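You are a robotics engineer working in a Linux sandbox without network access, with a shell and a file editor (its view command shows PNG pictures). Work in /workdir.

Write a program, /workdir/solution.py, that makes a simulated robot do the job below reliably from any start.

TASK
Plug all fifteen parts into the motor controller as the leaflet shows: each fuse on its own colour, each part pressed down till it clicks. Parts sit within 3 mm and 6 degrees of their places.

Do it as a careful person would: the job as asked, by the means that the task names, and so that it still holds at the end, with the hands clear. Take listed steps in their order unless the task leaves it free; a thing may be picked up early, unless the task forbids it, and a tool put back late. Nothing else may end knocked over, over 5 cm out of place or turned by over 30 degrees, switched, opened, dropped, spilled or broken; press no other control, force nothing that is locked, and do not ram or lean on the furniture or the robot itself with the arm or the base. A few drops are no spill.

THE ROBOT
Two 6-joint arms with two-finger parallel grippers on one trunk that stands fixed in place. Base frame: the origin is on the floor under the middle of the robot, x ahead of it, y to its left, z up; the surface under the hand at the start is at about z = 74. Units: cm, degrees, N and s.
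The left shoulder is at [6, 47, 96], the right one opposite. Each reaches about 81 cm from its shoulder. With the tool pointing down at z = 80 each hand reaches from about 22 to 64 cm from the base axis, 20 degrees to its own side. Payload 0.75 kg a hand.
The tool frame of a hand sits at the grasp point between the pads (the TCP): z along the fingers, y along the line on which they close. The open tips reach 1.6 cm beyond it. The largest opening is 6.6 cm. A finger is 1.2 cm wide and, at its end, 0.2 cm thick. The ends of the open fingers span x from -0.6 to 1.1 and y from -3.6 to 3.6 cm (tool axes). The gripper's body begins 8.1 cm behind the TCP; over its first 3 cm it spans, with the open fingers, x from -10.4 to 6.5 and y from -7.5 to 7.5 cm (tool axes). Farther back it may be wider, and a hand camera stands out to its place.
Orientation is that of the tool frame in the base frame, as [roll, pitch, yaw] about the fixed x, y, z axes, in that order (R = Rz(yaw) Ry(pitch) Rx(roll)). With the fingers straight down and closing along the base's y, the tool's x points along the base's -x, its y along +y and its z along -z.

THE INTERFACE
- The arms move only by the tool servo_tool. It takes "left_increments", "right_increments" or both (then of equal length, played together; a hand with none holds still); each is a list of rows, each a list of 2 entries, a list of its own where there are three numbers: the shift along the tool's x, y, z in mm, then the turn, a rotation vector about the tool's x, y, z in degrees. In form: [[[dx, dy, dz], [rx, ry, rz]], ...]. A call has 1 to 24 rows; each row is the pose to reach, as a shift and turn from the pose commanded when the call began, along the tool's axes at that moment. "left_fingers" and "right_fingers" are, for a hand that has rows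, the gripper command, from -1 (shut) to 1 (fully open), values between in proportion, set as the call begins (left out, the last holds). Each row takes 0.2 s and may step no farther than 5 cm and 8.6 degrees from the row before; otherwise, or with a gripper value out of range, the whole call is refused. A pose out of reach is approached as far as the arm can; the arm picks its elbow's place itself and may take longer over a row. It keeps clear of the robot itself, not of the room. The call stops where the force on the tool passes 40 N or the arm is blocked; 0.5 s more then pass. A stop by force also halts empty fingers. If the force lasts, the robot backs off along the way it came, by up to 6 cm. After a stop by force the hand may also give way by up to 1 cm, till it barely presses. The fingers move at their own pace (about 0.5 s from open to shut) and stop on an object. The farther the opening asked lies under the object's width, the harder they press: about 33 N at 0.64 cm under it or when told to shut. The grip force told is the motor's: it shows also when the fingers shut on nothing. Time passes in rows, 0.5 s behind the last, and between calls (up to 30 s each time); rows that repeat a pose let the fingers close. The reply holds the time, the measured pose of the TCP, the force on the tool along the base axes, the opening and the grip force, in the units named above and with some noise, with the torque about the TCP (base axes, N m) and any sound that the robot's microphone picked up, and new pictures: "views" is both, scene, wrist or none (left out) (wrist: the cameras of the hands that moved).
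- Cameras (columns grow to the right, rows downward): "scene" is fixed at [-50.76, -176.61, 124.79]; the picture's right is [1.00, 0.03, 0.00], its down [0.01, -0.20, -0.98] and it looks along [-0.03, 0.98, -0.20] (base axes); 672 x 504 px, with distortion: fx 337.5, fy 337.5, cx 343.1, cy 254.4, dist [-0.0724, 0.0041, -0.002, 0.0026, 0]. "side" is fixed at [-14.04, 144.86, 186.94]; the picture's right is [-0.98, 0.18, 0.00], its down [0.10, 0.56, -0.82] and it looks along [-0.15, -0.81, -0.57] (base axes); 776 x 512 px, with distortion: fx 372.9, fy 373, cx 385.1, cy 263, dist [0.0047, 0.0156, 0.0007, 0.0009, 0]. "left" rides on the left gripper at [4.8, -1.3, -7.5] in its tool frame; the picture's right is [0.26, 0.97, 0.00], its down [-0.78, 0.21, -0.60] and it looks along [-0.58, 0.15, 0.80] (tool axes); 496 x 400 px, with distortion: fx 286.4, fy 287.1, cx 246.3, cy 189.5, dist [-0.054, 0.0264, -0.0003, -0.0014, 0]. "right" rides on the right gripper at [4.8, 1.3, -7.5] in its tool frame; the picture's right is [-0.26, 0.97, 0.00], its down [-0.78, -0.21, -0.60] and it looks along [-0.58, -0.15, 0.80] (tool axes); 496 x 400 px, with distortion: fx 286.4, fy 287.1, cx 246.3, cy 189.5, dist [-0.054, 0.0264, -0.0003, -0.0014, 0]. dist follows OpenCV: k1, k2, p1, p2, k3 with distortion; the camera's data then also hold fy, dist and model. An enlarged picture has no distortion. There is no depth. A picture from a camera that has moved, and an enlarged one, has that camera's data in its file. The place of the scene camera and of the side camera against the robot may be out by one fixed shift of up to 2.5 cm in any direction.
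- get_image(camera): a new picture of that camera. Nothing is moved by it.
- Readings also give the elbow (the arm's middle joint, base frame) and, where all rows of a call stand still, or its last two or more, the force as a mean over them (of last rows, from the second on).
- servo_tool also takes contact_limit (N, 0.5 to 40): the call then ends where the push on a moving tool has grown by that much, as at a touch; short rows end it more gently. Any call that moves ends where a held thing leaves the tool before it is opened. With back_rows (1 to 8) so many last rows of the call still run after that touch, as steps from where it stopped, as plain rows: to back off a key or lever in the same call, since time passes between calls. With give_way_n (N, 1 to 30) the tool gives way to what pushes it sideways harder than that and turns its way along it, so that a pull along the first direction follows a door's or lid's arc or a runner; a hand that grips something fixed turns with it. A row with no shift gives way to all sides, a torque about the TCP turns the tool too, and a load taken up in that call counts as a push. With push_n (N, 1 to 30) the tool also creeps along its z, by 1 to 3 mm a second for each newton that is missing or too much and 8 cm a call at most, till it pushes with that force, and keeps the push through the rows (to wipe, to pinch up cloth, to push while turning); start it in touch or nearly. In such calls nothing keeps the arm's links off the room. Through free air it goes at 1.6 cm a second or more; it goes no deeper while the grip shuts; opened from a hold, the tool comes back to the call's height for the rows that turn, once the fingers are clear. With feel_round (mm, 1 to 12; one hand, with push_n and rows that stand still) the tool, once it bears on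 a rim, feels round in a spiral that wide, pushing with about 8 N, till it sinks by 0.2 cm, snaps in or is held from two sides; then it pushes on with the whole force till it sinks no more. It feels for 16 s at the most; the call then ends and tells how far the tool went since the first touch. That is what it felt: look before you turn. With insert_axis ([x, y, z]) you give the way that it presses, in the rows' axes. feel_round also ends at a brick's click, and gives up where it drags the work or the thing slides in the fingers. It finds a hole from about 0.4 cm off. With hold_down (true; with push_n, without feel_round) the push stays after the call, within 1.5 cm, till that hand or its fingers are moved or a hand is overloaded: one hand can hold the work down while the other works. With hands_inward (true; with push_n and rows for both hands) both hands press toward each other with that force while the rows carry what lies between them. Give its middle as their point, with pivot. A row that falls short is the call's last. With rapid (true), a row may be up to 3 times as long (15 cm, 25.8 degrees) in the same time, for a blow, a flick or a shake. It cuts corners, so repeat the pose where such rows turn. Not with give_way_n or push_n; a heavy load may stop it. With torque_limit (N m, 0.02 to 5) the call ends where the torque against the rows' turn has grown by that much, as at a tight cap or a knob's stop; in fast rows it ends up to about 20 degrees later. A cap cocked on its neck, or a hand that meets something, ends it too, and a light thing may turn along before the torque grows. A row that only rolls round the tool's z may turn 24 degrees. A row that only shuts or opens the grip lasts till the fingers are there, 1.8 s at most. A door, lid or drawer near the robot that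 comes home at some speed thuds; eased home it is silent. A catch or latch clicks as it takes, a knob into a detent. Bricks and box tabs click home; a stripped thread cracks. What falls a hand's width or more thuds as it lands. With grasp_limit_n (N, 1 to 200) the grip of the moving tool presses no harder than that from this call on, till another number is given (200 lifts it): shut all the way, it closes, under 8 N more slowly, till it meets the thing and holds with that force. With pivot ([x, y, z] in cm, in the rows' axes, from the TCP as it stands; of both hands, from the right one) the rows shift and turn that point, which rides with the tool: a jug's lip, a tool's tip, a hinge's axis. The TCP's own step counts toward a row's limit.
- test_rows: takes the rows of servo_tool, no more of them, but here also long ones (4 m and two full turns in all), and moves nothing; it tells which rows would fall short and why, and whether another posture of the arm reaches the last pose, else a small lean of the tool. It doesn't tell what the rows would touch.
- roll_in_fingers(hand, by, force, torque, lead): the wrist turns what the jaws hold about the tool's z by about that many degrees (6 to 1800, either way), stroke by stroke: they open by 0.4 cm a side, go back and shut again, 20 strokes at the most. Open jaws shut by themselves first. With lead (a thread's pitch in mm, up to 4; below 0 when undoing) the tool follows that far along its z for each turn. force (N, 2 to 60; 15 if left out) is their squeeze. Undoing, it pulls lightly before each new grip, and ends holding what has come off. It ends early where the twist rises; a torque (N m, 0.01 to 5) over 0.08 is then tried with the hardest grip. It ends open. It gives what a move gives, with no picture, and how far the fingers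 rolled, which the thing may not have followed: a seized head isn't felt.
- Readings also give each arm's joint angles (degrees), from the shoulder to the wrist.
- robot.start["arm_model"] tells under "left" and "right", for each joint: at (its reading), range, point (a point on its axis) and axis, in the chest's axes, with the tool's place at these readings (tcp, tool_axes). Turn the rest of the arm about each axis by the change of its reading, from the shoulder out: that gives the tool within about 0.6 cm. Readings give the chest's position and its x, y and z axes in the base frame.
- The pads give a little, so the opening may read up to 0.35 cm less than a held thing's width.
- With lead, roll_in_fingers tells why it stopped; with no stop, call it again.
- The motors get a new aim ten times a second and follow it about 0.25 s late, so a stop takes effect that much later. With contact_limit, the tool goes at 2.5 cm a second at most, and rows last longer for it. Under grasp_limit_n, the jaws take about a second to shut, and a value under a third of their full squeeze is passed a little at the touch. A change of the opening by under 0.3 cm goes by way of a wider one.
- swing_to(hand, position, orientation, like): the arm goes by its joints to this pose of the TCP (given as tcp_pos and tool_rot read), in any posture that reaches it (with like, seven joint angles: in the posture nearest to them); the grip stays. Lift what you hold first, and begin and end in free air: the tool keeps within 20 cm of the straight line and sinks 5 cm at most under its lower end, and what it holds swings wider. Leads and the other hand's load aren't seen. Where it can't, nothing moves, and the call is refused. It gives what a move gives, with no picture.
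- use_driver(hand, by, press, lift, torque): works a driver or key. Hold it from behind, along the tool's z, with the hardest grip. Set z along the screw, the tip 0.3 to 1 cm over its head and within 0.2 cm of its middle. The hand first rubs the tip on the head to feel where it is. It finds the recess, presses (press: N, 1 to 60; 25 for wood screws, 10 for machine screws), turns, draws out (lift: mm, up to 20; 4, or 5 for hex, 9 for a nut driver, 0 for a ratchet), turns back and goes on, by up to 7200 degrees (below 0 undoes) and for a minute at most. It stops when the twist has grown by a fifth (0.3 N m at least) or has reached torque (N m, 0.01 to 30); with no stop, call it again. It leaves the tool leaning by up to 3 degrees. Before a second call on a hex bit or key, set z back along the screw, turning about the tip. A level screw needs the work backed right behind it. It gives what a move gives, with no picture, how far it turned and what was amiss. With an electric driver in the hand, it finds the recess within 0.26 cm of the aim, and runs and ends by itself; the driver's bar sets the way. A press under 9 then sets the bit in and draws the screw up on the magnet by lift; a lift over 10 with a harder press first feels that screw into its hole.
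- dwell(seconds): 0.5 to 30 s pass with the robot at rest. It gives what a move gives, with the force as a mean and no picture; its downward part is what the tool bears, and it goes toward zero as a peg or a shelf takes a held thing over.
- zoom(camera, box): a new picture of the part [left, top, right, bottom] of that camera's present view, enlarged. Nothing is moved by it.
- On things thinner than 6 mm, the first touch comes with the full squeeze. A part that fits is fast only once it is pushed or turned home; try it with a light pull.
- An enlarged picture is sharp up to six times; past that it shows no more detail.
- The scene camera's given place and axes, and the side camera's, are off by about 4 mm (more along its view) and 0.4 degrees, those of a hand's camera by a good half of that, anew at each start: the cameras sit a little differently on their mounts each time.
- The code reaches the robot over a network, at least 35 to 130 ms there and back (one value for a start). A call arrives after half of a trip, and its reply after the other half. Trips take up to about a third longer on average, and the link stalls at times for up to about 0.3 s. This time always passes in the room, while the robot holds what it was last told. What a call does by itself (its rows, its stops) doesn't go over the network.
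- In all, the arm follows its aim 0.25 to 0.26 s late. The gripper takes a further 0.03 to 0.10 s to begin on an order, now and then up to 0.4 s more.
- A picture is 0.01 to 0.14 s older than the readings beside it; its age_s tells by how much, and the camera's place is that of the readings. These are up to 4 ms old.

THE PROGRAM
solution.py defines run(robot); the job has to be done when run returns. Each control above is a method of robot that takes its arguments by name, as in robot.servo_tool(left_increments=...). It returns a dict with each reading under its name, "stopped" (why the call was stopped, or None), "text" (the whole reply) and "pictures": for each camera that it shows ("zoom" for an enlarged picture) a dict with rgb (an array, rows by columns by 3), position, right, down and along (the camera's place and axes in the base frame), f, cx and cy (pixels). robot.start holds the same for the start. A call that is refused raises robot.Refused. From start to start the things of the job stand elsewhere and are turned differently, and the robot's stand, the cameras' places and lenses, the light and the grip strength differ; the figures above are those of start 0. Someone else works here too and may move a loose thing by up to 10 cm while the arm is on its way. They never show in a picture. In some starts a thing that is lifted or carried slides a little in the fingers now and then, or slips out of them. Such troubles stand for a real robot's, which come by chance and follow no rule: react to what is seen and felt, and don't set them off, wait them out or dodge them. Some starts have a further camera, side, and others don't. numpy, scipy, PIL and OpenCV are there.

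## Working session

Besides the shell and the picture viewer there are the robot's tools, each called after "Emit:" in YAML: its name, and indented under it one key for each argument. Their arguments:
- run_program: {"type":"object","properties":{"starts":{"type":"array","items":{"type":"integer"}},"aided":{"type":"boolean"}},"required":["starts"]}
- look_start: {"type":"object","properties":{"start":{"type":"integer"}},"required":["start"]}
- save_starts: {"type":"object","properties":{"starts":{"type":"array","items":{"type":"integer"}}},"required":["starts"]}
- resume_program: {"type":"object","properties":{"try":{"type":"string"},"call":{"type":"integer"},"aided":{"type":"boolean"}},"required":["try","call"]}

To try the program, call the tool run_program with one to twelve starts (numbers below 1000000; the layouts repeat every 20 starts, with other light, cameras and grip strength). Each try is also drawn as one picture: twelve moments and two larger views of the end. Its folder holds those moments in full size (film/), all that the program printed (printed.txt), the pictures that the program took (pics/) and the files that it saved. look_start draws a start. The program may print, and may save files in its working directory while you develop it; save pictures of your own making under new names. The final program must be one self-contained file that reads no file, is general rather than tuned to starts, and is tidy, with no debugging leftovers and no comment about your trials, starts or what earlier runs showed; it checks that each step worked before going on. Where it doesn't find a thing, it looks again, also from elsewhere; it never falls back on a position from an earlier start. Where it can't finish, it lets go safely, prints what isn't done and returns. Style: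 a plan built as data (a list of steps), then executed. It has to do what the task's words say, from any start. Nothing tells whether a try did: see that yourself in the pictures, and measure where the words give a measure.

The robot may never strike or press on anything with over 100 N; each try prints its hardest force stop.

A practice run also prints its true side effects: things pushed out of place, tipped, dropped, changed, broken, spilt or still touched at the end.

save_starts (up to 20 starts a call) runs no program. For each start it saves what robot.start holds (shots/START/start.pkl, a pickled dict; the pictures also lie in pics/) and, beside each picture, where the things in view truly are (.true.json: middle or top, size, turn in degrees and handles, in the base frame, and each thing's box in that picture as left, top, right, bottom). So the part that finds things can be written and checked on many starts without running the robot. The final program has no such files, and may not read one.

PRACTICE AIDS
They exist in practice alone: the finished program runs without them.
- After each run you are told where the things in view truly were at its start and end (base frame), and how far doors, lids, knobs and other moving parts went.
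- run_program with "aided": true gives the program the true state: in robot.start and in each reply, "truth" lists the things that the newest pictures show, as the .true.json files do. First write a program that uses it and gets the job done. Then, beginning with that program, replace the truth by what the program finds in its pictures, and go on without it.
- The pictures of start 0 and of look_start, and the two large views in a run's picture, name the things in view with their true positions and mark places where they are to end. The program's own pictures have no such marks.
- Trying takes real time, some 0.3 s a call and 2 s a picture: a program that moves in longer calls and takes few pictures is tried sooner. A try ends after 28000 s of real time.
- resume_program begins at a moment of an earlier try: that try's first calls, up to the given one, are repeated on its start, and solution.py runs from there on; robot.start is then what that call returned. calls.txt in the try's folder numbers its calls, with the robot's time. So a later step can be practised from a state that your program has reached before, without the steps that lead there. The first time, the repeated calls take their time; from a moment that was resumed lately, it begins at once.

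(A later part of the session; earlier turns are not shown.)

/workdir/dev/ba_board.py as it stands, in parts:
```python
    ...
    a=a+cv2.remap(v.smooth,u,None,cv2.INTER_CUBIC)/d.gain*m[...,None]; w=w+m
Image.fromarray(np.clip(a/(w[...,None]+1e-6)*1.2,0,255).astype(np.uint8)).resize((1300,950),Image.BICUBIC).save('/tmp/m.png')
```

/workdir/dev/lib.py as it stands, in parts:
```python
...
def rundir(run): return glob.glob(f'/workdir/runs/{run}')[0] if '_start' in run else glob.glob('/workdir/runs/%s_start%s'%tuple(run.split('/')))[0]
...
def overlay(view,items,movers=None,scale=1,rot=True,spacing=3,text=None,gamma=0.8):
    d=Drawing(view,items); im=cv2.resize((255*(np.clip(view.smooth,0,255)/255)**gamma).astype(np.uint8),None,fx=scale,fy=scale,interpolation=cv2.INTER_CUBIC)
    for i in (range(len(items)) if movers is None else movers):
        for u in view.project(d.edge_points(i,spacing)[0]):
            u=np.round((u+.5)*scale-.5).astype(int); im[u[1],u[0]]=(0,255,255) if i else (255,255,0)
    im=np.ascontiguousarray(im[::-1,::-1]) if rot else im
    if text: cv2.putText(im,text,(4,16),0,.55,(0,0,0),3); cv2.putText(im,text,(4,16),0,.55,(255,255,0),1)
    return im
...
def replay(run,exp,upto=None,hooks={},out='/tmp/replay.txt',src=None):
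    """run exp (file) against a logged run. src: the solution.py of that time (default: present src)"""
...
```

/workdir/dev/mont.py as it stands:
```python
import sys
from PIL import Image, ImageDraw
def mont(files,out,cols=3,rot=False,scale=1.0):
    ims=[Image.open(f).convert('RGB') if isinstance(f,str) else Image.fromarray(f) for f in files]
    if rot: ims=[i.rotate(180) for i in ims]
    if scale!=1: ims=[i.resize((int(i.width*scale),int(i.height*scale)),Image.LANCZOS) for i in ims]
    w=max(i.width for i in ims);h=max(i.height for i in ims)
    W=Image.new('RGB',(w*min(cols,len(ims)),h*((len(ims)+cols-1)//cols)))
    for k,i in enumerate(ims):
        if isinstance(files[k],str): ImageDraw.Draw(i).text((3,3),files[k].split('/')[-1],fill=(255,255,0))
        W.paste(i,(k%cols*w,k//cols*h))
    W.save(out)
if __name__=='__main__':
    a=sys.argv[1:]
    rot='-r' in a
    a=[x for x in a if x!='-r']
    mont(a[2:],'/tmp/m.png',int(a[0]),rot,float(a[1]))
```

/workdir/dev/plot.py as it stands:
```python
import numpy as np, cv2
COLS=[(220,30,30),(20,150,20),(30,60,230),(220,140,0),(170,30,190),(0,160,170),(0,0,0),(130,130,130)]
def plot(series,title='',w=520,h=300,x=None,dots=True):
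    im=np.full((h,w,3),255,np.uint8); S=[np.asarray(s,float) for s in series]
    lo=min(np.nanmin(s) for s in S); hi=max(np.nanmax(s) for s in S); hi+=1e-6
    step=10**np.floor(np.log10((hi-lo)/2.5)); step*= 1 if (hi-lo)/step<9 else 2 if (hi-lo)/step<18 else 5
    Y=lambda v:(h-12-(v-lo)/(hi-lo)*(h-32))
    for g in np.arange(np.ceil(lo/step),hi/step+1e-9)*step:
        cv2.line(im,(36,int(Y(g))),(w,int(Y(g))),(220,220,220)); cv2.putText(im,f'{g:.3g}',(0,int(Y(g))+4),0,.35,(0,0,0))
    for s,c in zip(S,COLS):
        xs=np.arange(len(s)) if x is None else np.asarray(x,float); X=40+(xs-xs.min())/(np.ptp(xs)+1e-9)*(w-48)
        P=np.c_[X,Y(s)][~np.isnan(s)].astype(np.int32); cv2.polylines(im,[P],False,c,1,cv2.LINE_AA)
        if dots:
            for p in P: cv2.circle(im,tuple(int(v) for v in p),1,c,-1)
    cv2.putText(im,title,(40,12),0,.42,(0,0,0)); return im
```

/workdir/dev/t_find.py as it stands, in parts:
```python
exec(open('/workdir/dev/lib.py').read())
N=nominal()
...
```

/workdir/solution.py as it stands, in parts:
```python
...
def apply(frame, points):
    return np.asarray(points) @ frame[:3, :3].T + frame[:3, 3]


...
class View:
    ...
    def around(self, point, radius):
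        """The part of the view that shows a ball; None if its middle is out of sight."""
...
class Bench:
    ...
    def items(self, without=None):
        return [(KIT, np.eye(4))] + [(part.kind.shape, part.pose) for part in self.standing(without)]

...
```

```bash
cd /workdir && cat > dev/insp.py <<'E'
# usage: insp.py run call call ...   shows the best in-hand fit at these calls, as that run made it
exec(open('/workdir/dev/lib.py').read())
ims=[]
for arg in sys.argv[1:]:
    run,calls=arg.split(':'); calls=[int(c) for c in calls.split(',')]; S={}
    def insp(G,r,b,s,kind,guess,views,*a,**k):
        n=G['N']()
        if n in calls and r.merit>S.get(n,(-9,))[0]:
            o=[]
            for v in views:
                it=[(kind.shape,r.pose)]+s.items(a[1] if len(a)>1 else None)+v.foreground; c=v.around(apply(r.pose,[0,0,.6]),kind.radius*.9+.5) or v
                im=overlay(c,it,None,scale=3,text='%s %d %.2f'%(run,n,r.edges)); f=480/max(im.shape[:2]); o.append(cv2.resize(im,None,fx=f,fy=f,interpolation=cv2.INTER_AREA) if f<.75 else cv2.resize(im,None,fx=f,fy=f))
            S[n]=(r.merit,o)
    replay(run,None,upto=max(calls),hooks={'sight':insp},src=rundir(run)+'/solution.py')
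    ims+=[i for n in calls for i in S[n][1]]
mont(ims,'/tmp/m.png',4 if len(ims)>4 else 2)
E
sed -i 's/im\[u\[1\],u\[0\]\]=(0,255,255)/im[u[1]:u[1]+1+(scale>2),u[0]:u[0]+1+(scale>2)]=(0,255,255)/' dev/lib.py
for n in 4 3; do awk '/-> \[ ?5.6/{f=1} f' runs/015_start$n/out.txt | grep "sight\|blocked\|entered\|reg" | awk '/sight/{if($1==l)next;l=$1} /blocked/{printf "%s%s%s%s ",$3,$4,$5,$6;next}{print}' | cut -c1-200 | sed 's/aim\[*[-0-9.]*//g'; grep " move" runs/015_start$n/out.txt | tail -4 | cut -c1-200; done
```

```text
53   reg r 0.79 481 [-0.09 -0.15  0.04 -0.1   0.09  0.04] 
53   sight relay 0.89 2.9 178 at [-10.82  -0.02  -1.44   2.1   -2.74  88.89] by [ 0.01 -0.01 -0.   -0.64 -0.32 -1.11]
55   reg r 0.82 381 [ 0.01  0.02  0.03 -0.19  0.06  0.07] 
55   sight relay 0.68 2.3 315 at [-10.81  -0.03  -1.44   1.56  -2.14  88.52] by [ 0.01 -0.02 -0.   -0.72  0.05 -0.38]
63   reg r 0.83 627 [-0.01  0.03 -0.07 -0.03 -0.11 -0.1 ] 
63   reg l 0.82 796 [ 0.03 -0.26 -0.01  0.02 -0.26 -0.19] 
63   sight relay 0.66 4.9 668 at [ 5.51 -4.55  1.49  0.12  2.97  0.34] by [-0.1   0.01  0.06  0.34  2.9   0.23]
66   reg r 0.80 631 [-0.01  0.04  0.02 -0.08 -0.08  0.08] 
66   reg l 0.84 731 [-0.05  0.03 -0.05  0.04  0.02  0.03] 
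66   sight relay 0.64 4.9 651 at [ 5.62 -4.45  1.3  -0.28  0.28 -0.45] by [-0.01 -0.01  0.    0.03  0.08 -0.56]
[-0.02-0.01] [0.150.07] [-0.060.06] [0.120.1] [0.010.06] 79   reg r 0.80 648 [ 0.01 -0.07  0.01  0.14 -0.02  0.  ] 
79   reg l 0.83 713 [-0.05 -0.   -0.01  0.03  0.05  0.03] 
79   sight relay 0.63 4.9 662 at [ 5.45 -4.69  0.98 -0.13 -0.06 -0.7 ] by [ 0.02 -0.01  0.01 -0.05 -0.34 -0.68]
[0.05-0.04] [0.160.11] [0.110.03] [0.030.03] [0.0.05] [-0.07-0.02] 93   reg r 0.78 665 [-0.05  0.01 -0.01 -0.04 -0.    0.06] 
93   reg l 0.82 688 [-0.02 -0.01  0.02  0.02 -0.06  0.09] 
93   sight relay 0.61 5.0 660 at [ 5.28 -4.53  0.89 -0.57  0.89  0.23] by [-0.03 -0.   -0.   -0.3   0.48  0.09]
[-0.13-0.01] [-0.07-0.02] [0.060.05] [-0.020.07] [0.030.04] [0.03-0.01] 107   reg r 0.80 648 [-0.01 -0.   -0.   -0.05  0.04 -0.01] 
107   reg l 0.83 695 [-0.03  0.05 -0.01 -0.03 -0.01  0.09] 
107   sight relay 0.62 5.1 658 at [ 5.46 -4.46  0.99  0.09  0.29  0.23] by [-0.01  0.01 -0.   -0.01  0.09  0.04]
[-0.05-0.01] [-0.07-0.08] [-0.07-0.12] [0.-0.11] [0.07-0.08] [0.04-0.09] 121   reg r 0.79 614 [ 0.01  0.08  0.02 -0.01 -0.04  0.01] 
121   reg l 0.83 725 [-0.02  0.04 -0.02 -0.04  0.04  0.07] 
121   sight relay 0.63 4.9 660 at [ 5.63 -4.4   1.12  0.57 -0.08  0.05] by [ 0.    0.01 -0.01  0.42  0.   -0.18]
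[0.07-0.01] 
117   move r [ 5.47 -4.47  5.41] miss [ 0.15  0.09  0.47  0.32 -0.15  0.  ] F [-1.5, -0.5, -6.4] op 2.58 33.4 held [ 5.7  -4.45  1.63  0.32 -0.15  0.  ]
118   move r [ 5.4  -4.5   4.56] miss [ 0.08  0.07  0.37 -0.01 -0.29  0.44] F [1.6, 1.7, 6.5] op 2.58 32.8 held [ 5.64 -4.49  0.78 -0.01 -0.29  0.44]
119   move r [ 5.39 -4.5   4.89] miss [ 0.09  0.05 -0.05  0.15 -0.04  0.21] F [2.8, 2.2, -7.9] op 2.58 33.0 held [ 5.61 -4.48  1.11  0.15 -0.04  0.21]
122   move r [ 5.43 -4.42  4.58] miss [ 0.13  0.11  0.39  0.24 -0.4   0.09] F [2.6, 4.3, 7.1] op 2.58 33.0 held [ 5.67 -4.41  0.8   0.24 -0.4   0.09]
59   reg l 0.83 385 [-0.03  0.16 -0.1  -0.05  0.24 -0.04] 
59   sight terminal plug 0.73 0.8 107 at [-10.78   0.04  -1.41   0.66  -0.05  32.  ] by [ 0.06  0.07  0.    0.35 -0.17  1.5 ]
61   reg l 0.82 293 [ 0.06 -0.05  0.09  0.02  0.1   0.15] 
61   sight terminal plug 0.70 0.9 135 at [-10.78   0.03  -1.37   0.68   0.37  32.4 ] by [ 0.01 -0.01  0.04 -0.1   0.41  0.41]
68   reg l 0.87 800 [-0.08 -0.13 -0.09 -0.34 -0.16 -0.15] 
68   reg r 0.88 658 [ 0.05  0.02  0.   -0.06 -0.23  0.13] 
68   sight terminal plug 0.85 3.4 267 at [ 5.6   0.65  1.9   0.93  0.24 -1.42] by [-0.03  0.04  0.07  1.18  0.62 -1.43]
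71   reg l 0.83 738 [ 0.    0.03 -0.01  0.07 -0.02 -0.06] 
71   reg r 0.87 733 [-0.09 -0.11 -0.04 -0.13  0.25 -0.32] 
71   sight terminal plug 0.83 3.8 268 at [ 5.5   0.86  1.03  0.03  1.14 -0.11] by [-0.04  0.01 -0.   -0.01  0.93  0.02]
[0.11-0.11] [0.03-0.11] [0.080.04] [0.01-0.05] [0.010.07] 84   reg l 0.81 721 [-0.07  0.01 -0.04 -0.08  0.09  0.02] 
84   reg r 0.88 760 [-0.06  0.01  0.01 -0.03  0.06  0.02] 
84   sight terminal plug 0.72 3.9 270 at [5.25 0.96 1.01 1.06 2.64 1.37] by [-0.1   0.03  0.    0.9   2.51  1.46]
85  entered [-0.14 -0.09  0.57 -0.01 -0.11  0.21]
92   reg l 0.81 757 [-0.05  0.04  0.03 -0.01 -0.11  0.04] 
92   reg r 0.84 746 [-0.03  0.05  0.   -0.06 -0.03  0.06] 
92   sight terminal plug 0.77 3.8 274 at [ 5.63  0.8   1.23 -0.68 -2.48 -0.06] by [ 0.08 -0.01  0.05 -0.72 -2.12 -0.64]
[0.01-0.1] [-0.130.13] [0.02-0.13] [0.02-0.04] [0.0.07] 105   reg l 0.83 759 [-0.   -0.01  0.01  0.01  0.03  0.02] 
105   reg r 0.85 740 [-0.05  0.01 -0.    0.05 -0.15 -0.1 ] 
105   sight terminal plug 0.83 4.2 269 at [5.5  0.93 1.23 0.52 0.66 1.06] by [-0.04  0.01  0.    0.25  0.87  0.95]
[-0.10.02] [-0.10.01] [-0.06-0.1] [-0.03-0.05] [-0.050.03] [-0.01-0.04] 119   reg l 0.84 773 [-0.    0.   -0.01 -0.04  0.02  0.01] 
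119   reg r 0.85 714 [-0.03 -0.01 -0.02  0.07 -0.04  0.02] 
119   sight terminal plug 0.86 4.1 271 at [5.61 0.82 1.26 0.14 0.52 1.09] by [-0.02  0.    0.01  0.23  0.78  0.99]
[-0.03-0.01] [0.05-0.09] [0.050.06] [0.11-0.04] [0.09-0.09] [0.03-0.06] 133   reg l 0.82 760 [ 0.    0.03 -0.02  0.05 -0.03 -0.07] 
133   reg r 0.83 744 [ 0.    0.01  0.01 -0.03  0.02 -0.02] 
133   sight terminal plug 0.84 4.3 275 at [5.51 1.   1.14 0.67 1.27 1.5 ] by [-0.05  0.02  0.01  0.71  1.46  1.78]
134  entered [-0.05 -0.    0.6  -0.22 -0.13  0.22]
141   reg l 0.75 689 [ 0.1  -0.15 -0.01  0.03  0.02 -0.55] 
141   reg r 0.82 693 [ 0.05 -0.08 -0.01  0.05  0.27 -0.35] 
141   sight terminal plug 0.81 4.6 221 at [5.55 0.85 0.59 0.82 1.23 1.45] by [-0.06  0.04  0.    0.83  1.32  1.61]
131   move l [5.2  1.16 3.82] miss [-0.04  0.03 -0.01 -0.09 -0.15 -0.21] F [15.7, -16.7, -9.1] op 2.26 32.0 held [ 5.57  0.94  1.16 -0.09 -0.15 -0.21]
134   move l [5.18 1.04 3.3 ] miss [-0.05 -0.11  0.24 -0.22 -0.13  0.22] F [1.3, -3.6, 7.2] op 2.26 32.0 held [ 5.55  0.8   0.66 -0.22 -0.13  0.22]
135   move l [5.29 0.93 3.32] miss [ 0.11 -0.11  0.81 -0.18 -0.58 -0.09] F [-16.9, 17.3, 12.1] op 2.26 31.9 held [ 5.69  0.68  0.67 -0.4  -0.71  0.13]
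139   move l [5.14 1.2  3.25] miss [-0.12  0.19 -0.75  0.39  0.62 -0.01] F [15.7, -18.0, -14.7] op 2.26 32.3 held [ 5.52  0.96  0.6  -0.04 -0.11  0.4 ]
```

```bash
cd /workdir && wc -l src/*.py dev/*.py && cat src/a_geometry.py src/b_kit.py
```

```text
   131 src/a_geometry.py
   190 src/b_kit.py
   272 src/c_vision.py
   263 src/d_hand.py
   206 src/e_world.py
   110 src/f_grasps.py
   247 src/g_work.py
    25 dev/armk.py
    27 dev/ba.py
    30 dev/ba_board.py
    40 dev/base0.py
     7 dev/e0.py
    16 dev/e1.py
    20 dev/e2.py
    23 dev/e3.py
    21 dev/e4.py
     4 dev/e5.py
    17 dev/e6.py
    10 dev/ed.py
    32 dev/fake.py
    62 dev/fing.py
    42 dev/geo.py
    53 dev/harness.py
    16 dev/insp.py
    19 dev/kin.py
    20 dev/lag.py
    13 dev/lag2.py
    90 dev/lib.py
    17 dev/mont.py
    15 dev/plot.py
   113 dev/pm.py
    13 dev/t_find.py
   106 dev/x1.py
  2270 total
from copy import copy
from dataclasses import dataclass

import cv2
import numpy as np
from scipy.spatial import ConvexHull
from scipy.spatial.transform import Rotation

# ---------------------------------------------------------------------------
# Poses (4 x 4 matrices, cm)
# ---------------------------------------------------------------------------

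DEG = np.pi / 180
UP = np.array([0.0, 0.0, 1.0])


def pose(rotation=None, position=(0, 0, 0)):
    result = np.eye(4)
    if rotation is not None:
        result[:3, :3] = rotation
    result[:3, 3] = position
    return result


def shift(x=0.0, y=0.0, z=0.0):
    return pose(None, (x, y, z))


def turn_matrix(vector):
    return cv2.Rodrigues(np.asarray(vector, float))[0]


def turn_vector(matrix):
    return Rotation.from_matrix(matrix[:3, :3]).as_rotvec()


def turn(axis, degrees):
    return pose(turn_matrix(np.eye(3)["xyz".index(axis)] * degrees * DEG))


def inverse(frame):
    return pose(frame[:3, :3].T, -frame[:3, :3].T @ frame[:3, 3])


def apply(frame, points):
    return np.asarray(points) @ frame[:3, :3].T + frame[:3, 3]


def from_twist(twist):
    """The pose of a shift (first three numbers) and a rotation vector (last three)."""
    return pose(turn_matrix(twist[3:]), twist[:3])


def to_twist(frame):
    return np.r_[frame[:3, 3], turn_vector(frame)]


def difference(goal, now):
    """Shift and rotation vector that lead from one pose to another, in the outer axes."""
    return np.r_[goal[:3, 3] - now[:3, 3], turn_vector(goal @ inverse(now))]


def moved(frame, twist):
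    """A pose shifted, and turned about its own origin, in the outer axes."""
    return pose(turn_matrix(twist[3:]) @ frame[:3, :3], frame[:3, 3] + twist[:3])


def spread(cm, degrees):
    """The covariance of a twist with these standard deviations."""
    return np.diag(np.r_[np.broadcast_to(cm, 3), np.broadcast_to(degrees, 3) * DEG] ** 2)


def length(vectors):
    return np.linalg.norm(vectors, axis=-1)


def unit(vectors):
    return vectors / length(vectors)[..., None]


def heading(frame):
    return np.arctan2(frame[1, 0] - frame[0, 1], frame[0, 0] + frame[1, 1]) / DEG


# ---------------------------------------------------------------------------
# Shapes: lists of flat, convex, coloured faces
# ---------------------------------------------------------------------------

def rectangle(x, y, size_x, size_y):
    return np.array([[1, 1], [-1, 1], [-1, -1], [1, -1]]) * [size_x / 2, size_y / 2] + [x, y]


def circle(x, y, diameter, corners=16):
    angles = np.arange(corners) * 2 * np.pi / corners
    return np.c_[np.cos(angles), np.sin(angles)] * diameter / 2 + [x, y]


def level(outline, z):
    return np.c_[outline, np.full(len(outline), z)]


def patch(outline, z, colour, layer=1):
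    """A mark that lies on a level face."""
    return [(level(outline, z + 0.002 * layer), colour)]


def solid(foot, top, side_colour, top_colour=None):
    sides = [(np.array([foot[i - 1], foot[i], top[i], top[i - 1]]), side_colour) for i in range(len(foot))]
    return sides + [(top, top_colour or side_colour), (foot[::-1], top_colour or side_colour)]


def prism(outline, low, high, side_colour, top_colour=None):
    return solid(level(outline, low), level(outline, high), side_colour, top_colour)


class Shape:
    """Faces as arrays. A face whose colour is None only hides what lies behind it."""

    def __init__(self, faces):
        corners = [corners for corners, _ in faces]
        sizes = [len(c) for c in corners]
        self.colours = np.array([colour or (np.nan,) * 3 for _, colour in faces], float)
        self.points = np.vstack(corners)
        self.low, self.high = self.points.min(0), self.points.max(0)
        self.first = np.r_[0, np.cumsum(sizes)]
        self.face_of = np.repeat(np.arange(len(faces)), sizes)
        self.next = np.concatenate([np.roll(np.arange(n), -1) + at for n, at in zip(sizes, self.first)])
        a, b, c = (self.points[self.first[:-1] + i] for i in range(3))
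        self.normals = unit(np.cross(b - a, c - b))




# ---------------------------------------------------------------------------
# What the kit and the fingers look like. Colours are (side, top).
# The board's frame: origin in the middle of its face, x toward the motor sockets, z up.
# A part's frame: origin at its foot, axes as the board's once it is plugged in.
# ---------------------------------------------------------------------------

BOARD_GREEN = (54, 94, 56)
MAT_BLUE = (130, 146, 150)
WOOD = (190, 148, 95)
PAD_PINK = (118, 72, 71), (217, 141, 132)
BLACK = (17, 16, 14), (43, 39, 34)
SLOT = (10, 9, 8)
SOCKET_RED = (70, 12, 8), (184, 42, 33)
SOCKET_GREEN = (36, 77, 30), (100, 176, 84)
PLUG_GREEN = (58, 90, 40), (114, 152, 84)
ORANGE = (170, 84, 33), (218, 122, 30)
PURPLE = (48, 22, 50), (75, 33, 78)
NAVY = (18, 28, 55), (39, 62, 110)
DARK_RED = (95, 26, 22), (134, 34, 26)
METAL = (108, 88, 84), (154, 136, 117)
WHITE = (140, 125, 108), (195, 183, 166)
FUSE_COLOURS = {"red": ((112, 20, 17), (168, 39, 31)), "blue": ((38, 47, 76), (40, 82, 137)),
                "yellow": ((136, 88, 25), (196, 150, 30))}
GOLD = (150, 110, 40), (190, 145, 55)
PRINT = (140, 155, 130)
FINGER = (30, 26, 21)

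BOARD_SIZE = 16.4, 24.4
PADS = [(1.02, y, 21.0, 14.9) for y in (22.04, -22.04)]
MAT = 1.0, 0, 30.0, 60.0
TABLE_Z, MAT_Z, PAD_Z, SOCKET_Z = -2.42, -1.42, -0.42, 0.86
PIN_LENGTH, PIN_PITCH = 0.8, 0.254


def block(x, y, size_x, size_y, low, high, colours):
    return prism(rectangle(x, y, size_x, size_y), low, high, *colours)


def slotted(x, y, size_x, size_y, colours=BLACK, slot=SLOT, wall=0.21):
    return (block(x, y, size_x, size_y, 0, SOCKET_Z, colours)
            + patch(rectangle(x, y, size_x - 2 * wall, size_y - 2 * wall), SOCKET_Z, slot))


def printed_frame(size_x, size_y, line=0.08):
    return [face for side in (1, -1) for outline in (rectangle(side * size_x / 2, 0, line, size_y + line),
                                                     rectangle(0, side * size_y / 2, size_x - line, line))
            for face in patch(outline, 0, PRINT)]


def header(x, count, colours=BLACK):
    """A row of pins under a module."""
    faces = block(x, 0, 0.25, count * PIN_PITCH, PIN_LENGTH, 1.04, colours)
    for y in (np.arange(count) - (count - 1) / 2) * PIN_PITCH:
        faces += block(x, y, 0.07, 0.07, 0, PIN_LENGTH, GOLD)[:4]
    return faces


def heat_sink():
    faces, outline = block(0, 0, 1.06, 1.2, 1.2, 1.45, METAL), rectangle(0, 1.845, 1.06, 0.79)[::-1]
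    for y in np.arange(-2, 3) * 0.27:
        faces += solid(np.insert(outline, 1, y - 0.06, 1), np.insert(outline, 1, y + 0.06, 1), (136, 118, 106), (80, 62, 62))
    return faces


@dataclass(eq=False)
class Kind:
    """A kind of part.

    body: the block (size x, size y, low, high) that the fingers hold; floor: how low on the part
    the fingertips may be as it goes home; holds: the directions, in degrees from its y, across
    which it can be held; depth: how far it goes into its socket; twins: the turns that leave it
    looking the same.
    """
    name: str
    colours: tuple
    faces: list
    socket: list
    body: tuple
    floor: float
    holds: tuple = (0, 90)
    twins: tuple = (0,)
    depth: float = PIN_LENGTH
    seat_z: float = SOCKET_Z - PIN_LENGTH
    in_foam: float = 0.75
    stands: bool = True

    def __post_init__(self):
        self.shape = Shape(self.faces)
        self.middle = np.array([0, 0, (self.body[2] + self.shape.high[2]) / 2])
        self.radius = length(self.shape.points - self.middle).max()


def fuse(colour):
    colours = FUSE_COLOURS[colour]
    socket = patch(rectangle(0, 0, 2.24, 1.82), 0, colours[1]) + block(0, 0, 1.82, 0.53, 0, SOCKET_Z, BLACK)
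    faces = (block(0, 0, 1.8, 0.44, 0.8, 1.8, colours) + block(0, 0, 1.9, 0.52, 1.8, 2.0, colours)
             + patch(rectangle(0, 0, 0.7, 0.36), 2.0, None))
    for x in (-0.46, 0.46):
        faces += block(x, 0, 0.52, 0.07, 0, PIN_LENGTH, METAL)
        socket += patch(rectangle(x, 0, 0.54, 0.18), SOCKET_Z, SLOT)
    return Kind(colour + " fuse", colours, faces, socket,
                body=(1.85, 0.5, 0.8, 2.0), floor=1.05, twins=(0, 180), stands=False)


PLUG = Kind("terminal plug", PLUG_GREEN,
            block(0, 0, 1.19, 2.07, 0.8, 2.4, PLUG_GREEN) + block(0, 0, 0.58, 1.55, 0, 0.8, PLUG_GREEN),
            slotted(0, 0, 1.08, 2.08, SOCKET_GREEN, (26, 66, 21), 0.23) + printed_frame(2.38, 2.48),
            body=(1.2, 2.1, 0.8, 2.4), floor=1.1, holds=(0, 90, 30, -30), twins=(0, 180))
RELAY = Kind("relay", ORANGE,
             block(0, 0, 2.0, 2.68, 0.8, 1.22, BLACK) + block(0, 0, 2.0, 2.63, 1.22, 4.16, ORANGE)
             + block(0, 0.65, 1.4, 0.1, 0, 0.8, METAL) + block(0, -0.65, 1.4, 0.1, 0, 0.8, METAL),
             slotted(0, 0.65, 1.89, 0.61) + slotted(0, -0.65, 1.89, 0.61) + printed_frame(2.47, 3.07),
             body=(2.0, 2.68, 1.2, 3.6), floor=2.0, twins=(0, 180))
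DRIVER = Kind("driver", PURPLE,
              header(0.635, 8, SOCKET_RED) + header(-0.635, 6) + block(0, 0, 1.53, 2.08, 1.04, 1.2, PURPLE)
              + patch(rectangle(0.66, 0, 0.2, 2.06), 1.2, SOCKET_RED[1]) + heat_sink(),
              slotted(0.635, 0, 0.62, 2.33, SOCKET_RED, SOCKET_RED[0]) + slotted(-0.635, 0, 0.62, 1.82)
              + printed_frame(2.39, 2.47),
              body=(1.53, 2.08, 1.04, 1.2), floor=0.72)
PROCESSOR = Kind("processor", NAVY,
                 header(0.89, 16) + header(-0.89, 12) + block(0, 0, 2.18, 4.74, 1.04, 1.22, NAVY)
                 + block(0, -0.7, 1.57, 2.56, 1.22, 1.78, METAL) + block(0, 2.09, 0.81, 0.8, 1.22, 1.49, METAL)
                 + patch(rectangle(0, 1.13, 0.53, 0.53), 1.27, BLACK[1]),
                 slotted(0.89, 0, 0.62, 4.35) + slotted(-0.89, 0, 0.62, 3.34) + printed_frame(2.55, 5.29),
                 body=(2.18, 4.8, 1.04, 1.22), floor=0.55)
DISPLAY = Kind("display", DARK_RED,
               header(1.02, 10) + header(-1.02, 6) + block(0, 0, 2.56, 4.59, 1.04, 1.22, DARK_RED)
               + block(0.33, 0, 1.92, 4.2, 1.22, 1.97, WHITE) + patch(rectangle(0.33, 0, 1.68, 3.98), 1.97, BLACK[1]),
               slotted(1.02, 0, 0.62, 2.83) + slotted(-1.02, 0, 0.62, 1.82) + printed_frame(2.96, 4.97),
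               body=(2.56, 4.59, 1.04, 1.22), floor=0.55)
KNOB = Kind("knob", BLACK,
            prism(circle(0, 0, 1.96), 0, 1.62, *BLACK) + patch(circle(0, 0, 1.52), 1.62, WHITE[1]),
            block(0, 0, 1.4, 1.4, 0, SOCKET_Z, (None, METAL[1])) + prism(circle(0, 0, 0.6, 12), SOCKET_Z, 1.9, *WHITE),
            body=(0, 0, 0, 1.6), floor=0.3, holds=tuple(range(0, 180, 15)), twins=tuple(range(0, 360, 15)),
            depth=1.0, seat_z=0.92, in_foam=0)
FUSES = {colour: fuse(colour) for colour in FUSE_COLOURS}


@dataclass(eq=False)
class Socket:
    name: str
    kind: Kind
    x: float
    y: float

    def __post_init__(self):
        self.faces = [(corners + [self.x, self.y, 0], colour) for corners, colour in self.kind.socket]
        self.shape = Shape([face for face in self.faces if face[0][:, 2].max() > 0.1])
        self.seat = shift(self.x, self.y, self.kind.seat_z)


# The board as the leaflet draws it: each socket's name, what goes there, and its place.
SOCKETS = {entry[0]: Socket(*entry) for entry in [
    ("MOTOR 1", PLUG, 5.6, 9.2), ("MOTOR 2", PLUG, 5.6, 5.0), ("MOTOR 3", PLUG, 5.6, 0.8),
    ("RELAY 1", RELAY, 5.6, -4.4), ("RELAY 2", RELAY, 5.6, -9.6),
    ("DRIVER 1", DRIVER, 0.2, 9.2), ("DRIVER 2", DRIVER, 0.2, 5.0), ("DRIVER 3", DRIVER, 0.2, 0.8),
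    ("10 A", FUSES["red"], 0.4, -3.6), ("15 A", FUSES["blue"], 0.4, -7.0), ("20 A", FUSES["yellow"], 0.4, -10.4),
    ("PROCESSOR", PROCESSOR, -5.0, 8.2), ("DISPLAY", DISPLAY, -5.0, 0.8),
    ("SPEED", KNOB, -5.0, -5.0), ("TORQUE", KNOB, -5.0, -9.8),
]}

KIT = Shape(block(0, 0, *BOARD_SIZE, -0.16, 0, ((40, 70, 42), BOARD_GREEN))
            + block(0, 0, 17.0, 25.0, MAT_Z, -0.6, (None,))
            + block(*MAT, TABLE_Z, MAT_Z, (WOOD, MAT_BLUE)) + patch(rectangle(-2, 0, 44, 62), TABLE_Z, WOOD)
            + [face for pad in PADS for face in block(*pad, MAT_Z, PAD_Z, PAD_PINK)]
            + [face for socket in SOCKETS.values() for face in socket.faces])
LEVELS = [(MAT, MAT_Z), ((0, 0, *BOARD_SIZE), 0)] + [(pad, PAD_Z) for pad in PADS]
BACKDROP = Shape(patch(rectangle(0, 0, 400, 400)[::-1], 60, (150, 150, 150)))


def fingertips(opening):
    """The wedge-shaped ends of both fingers, in the tool frame."""
    faces = []
    for side in (1, -1):
        root, tip = (level(rectangle(x, side * (opening / 2 + y), size_x, size_y), z)
                     for x, y, size_x, size_y, z in ((-0.02, 1.57, 4.32, 2.05, -4.4), (0.39, 0.04, 1.0, 0.12, 1.6)))
        faces += solid(root, tip, FINGER)
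    return Shape(faces)


def knuckles(opening):
    """The rest of the fingers, as far as the hand's camera sees it."""
    outline = np.array([(-1.6, -4.3), (1.7, -3.5), (2.5, -4.0), (2.9, -4.8), (2.6, -5.7), (1.2, -7.2), (-1.7, -9)])
    faces = []
    for side in (1, -1):
        low, high = sorted(side * (opening / 2 + y) for y in (0.4, 2.6))
        faces += solid(np.insert(outline, 1, low, 1), np.insert(outline, 1, high, 1), None)
    return Shape(faces)
```

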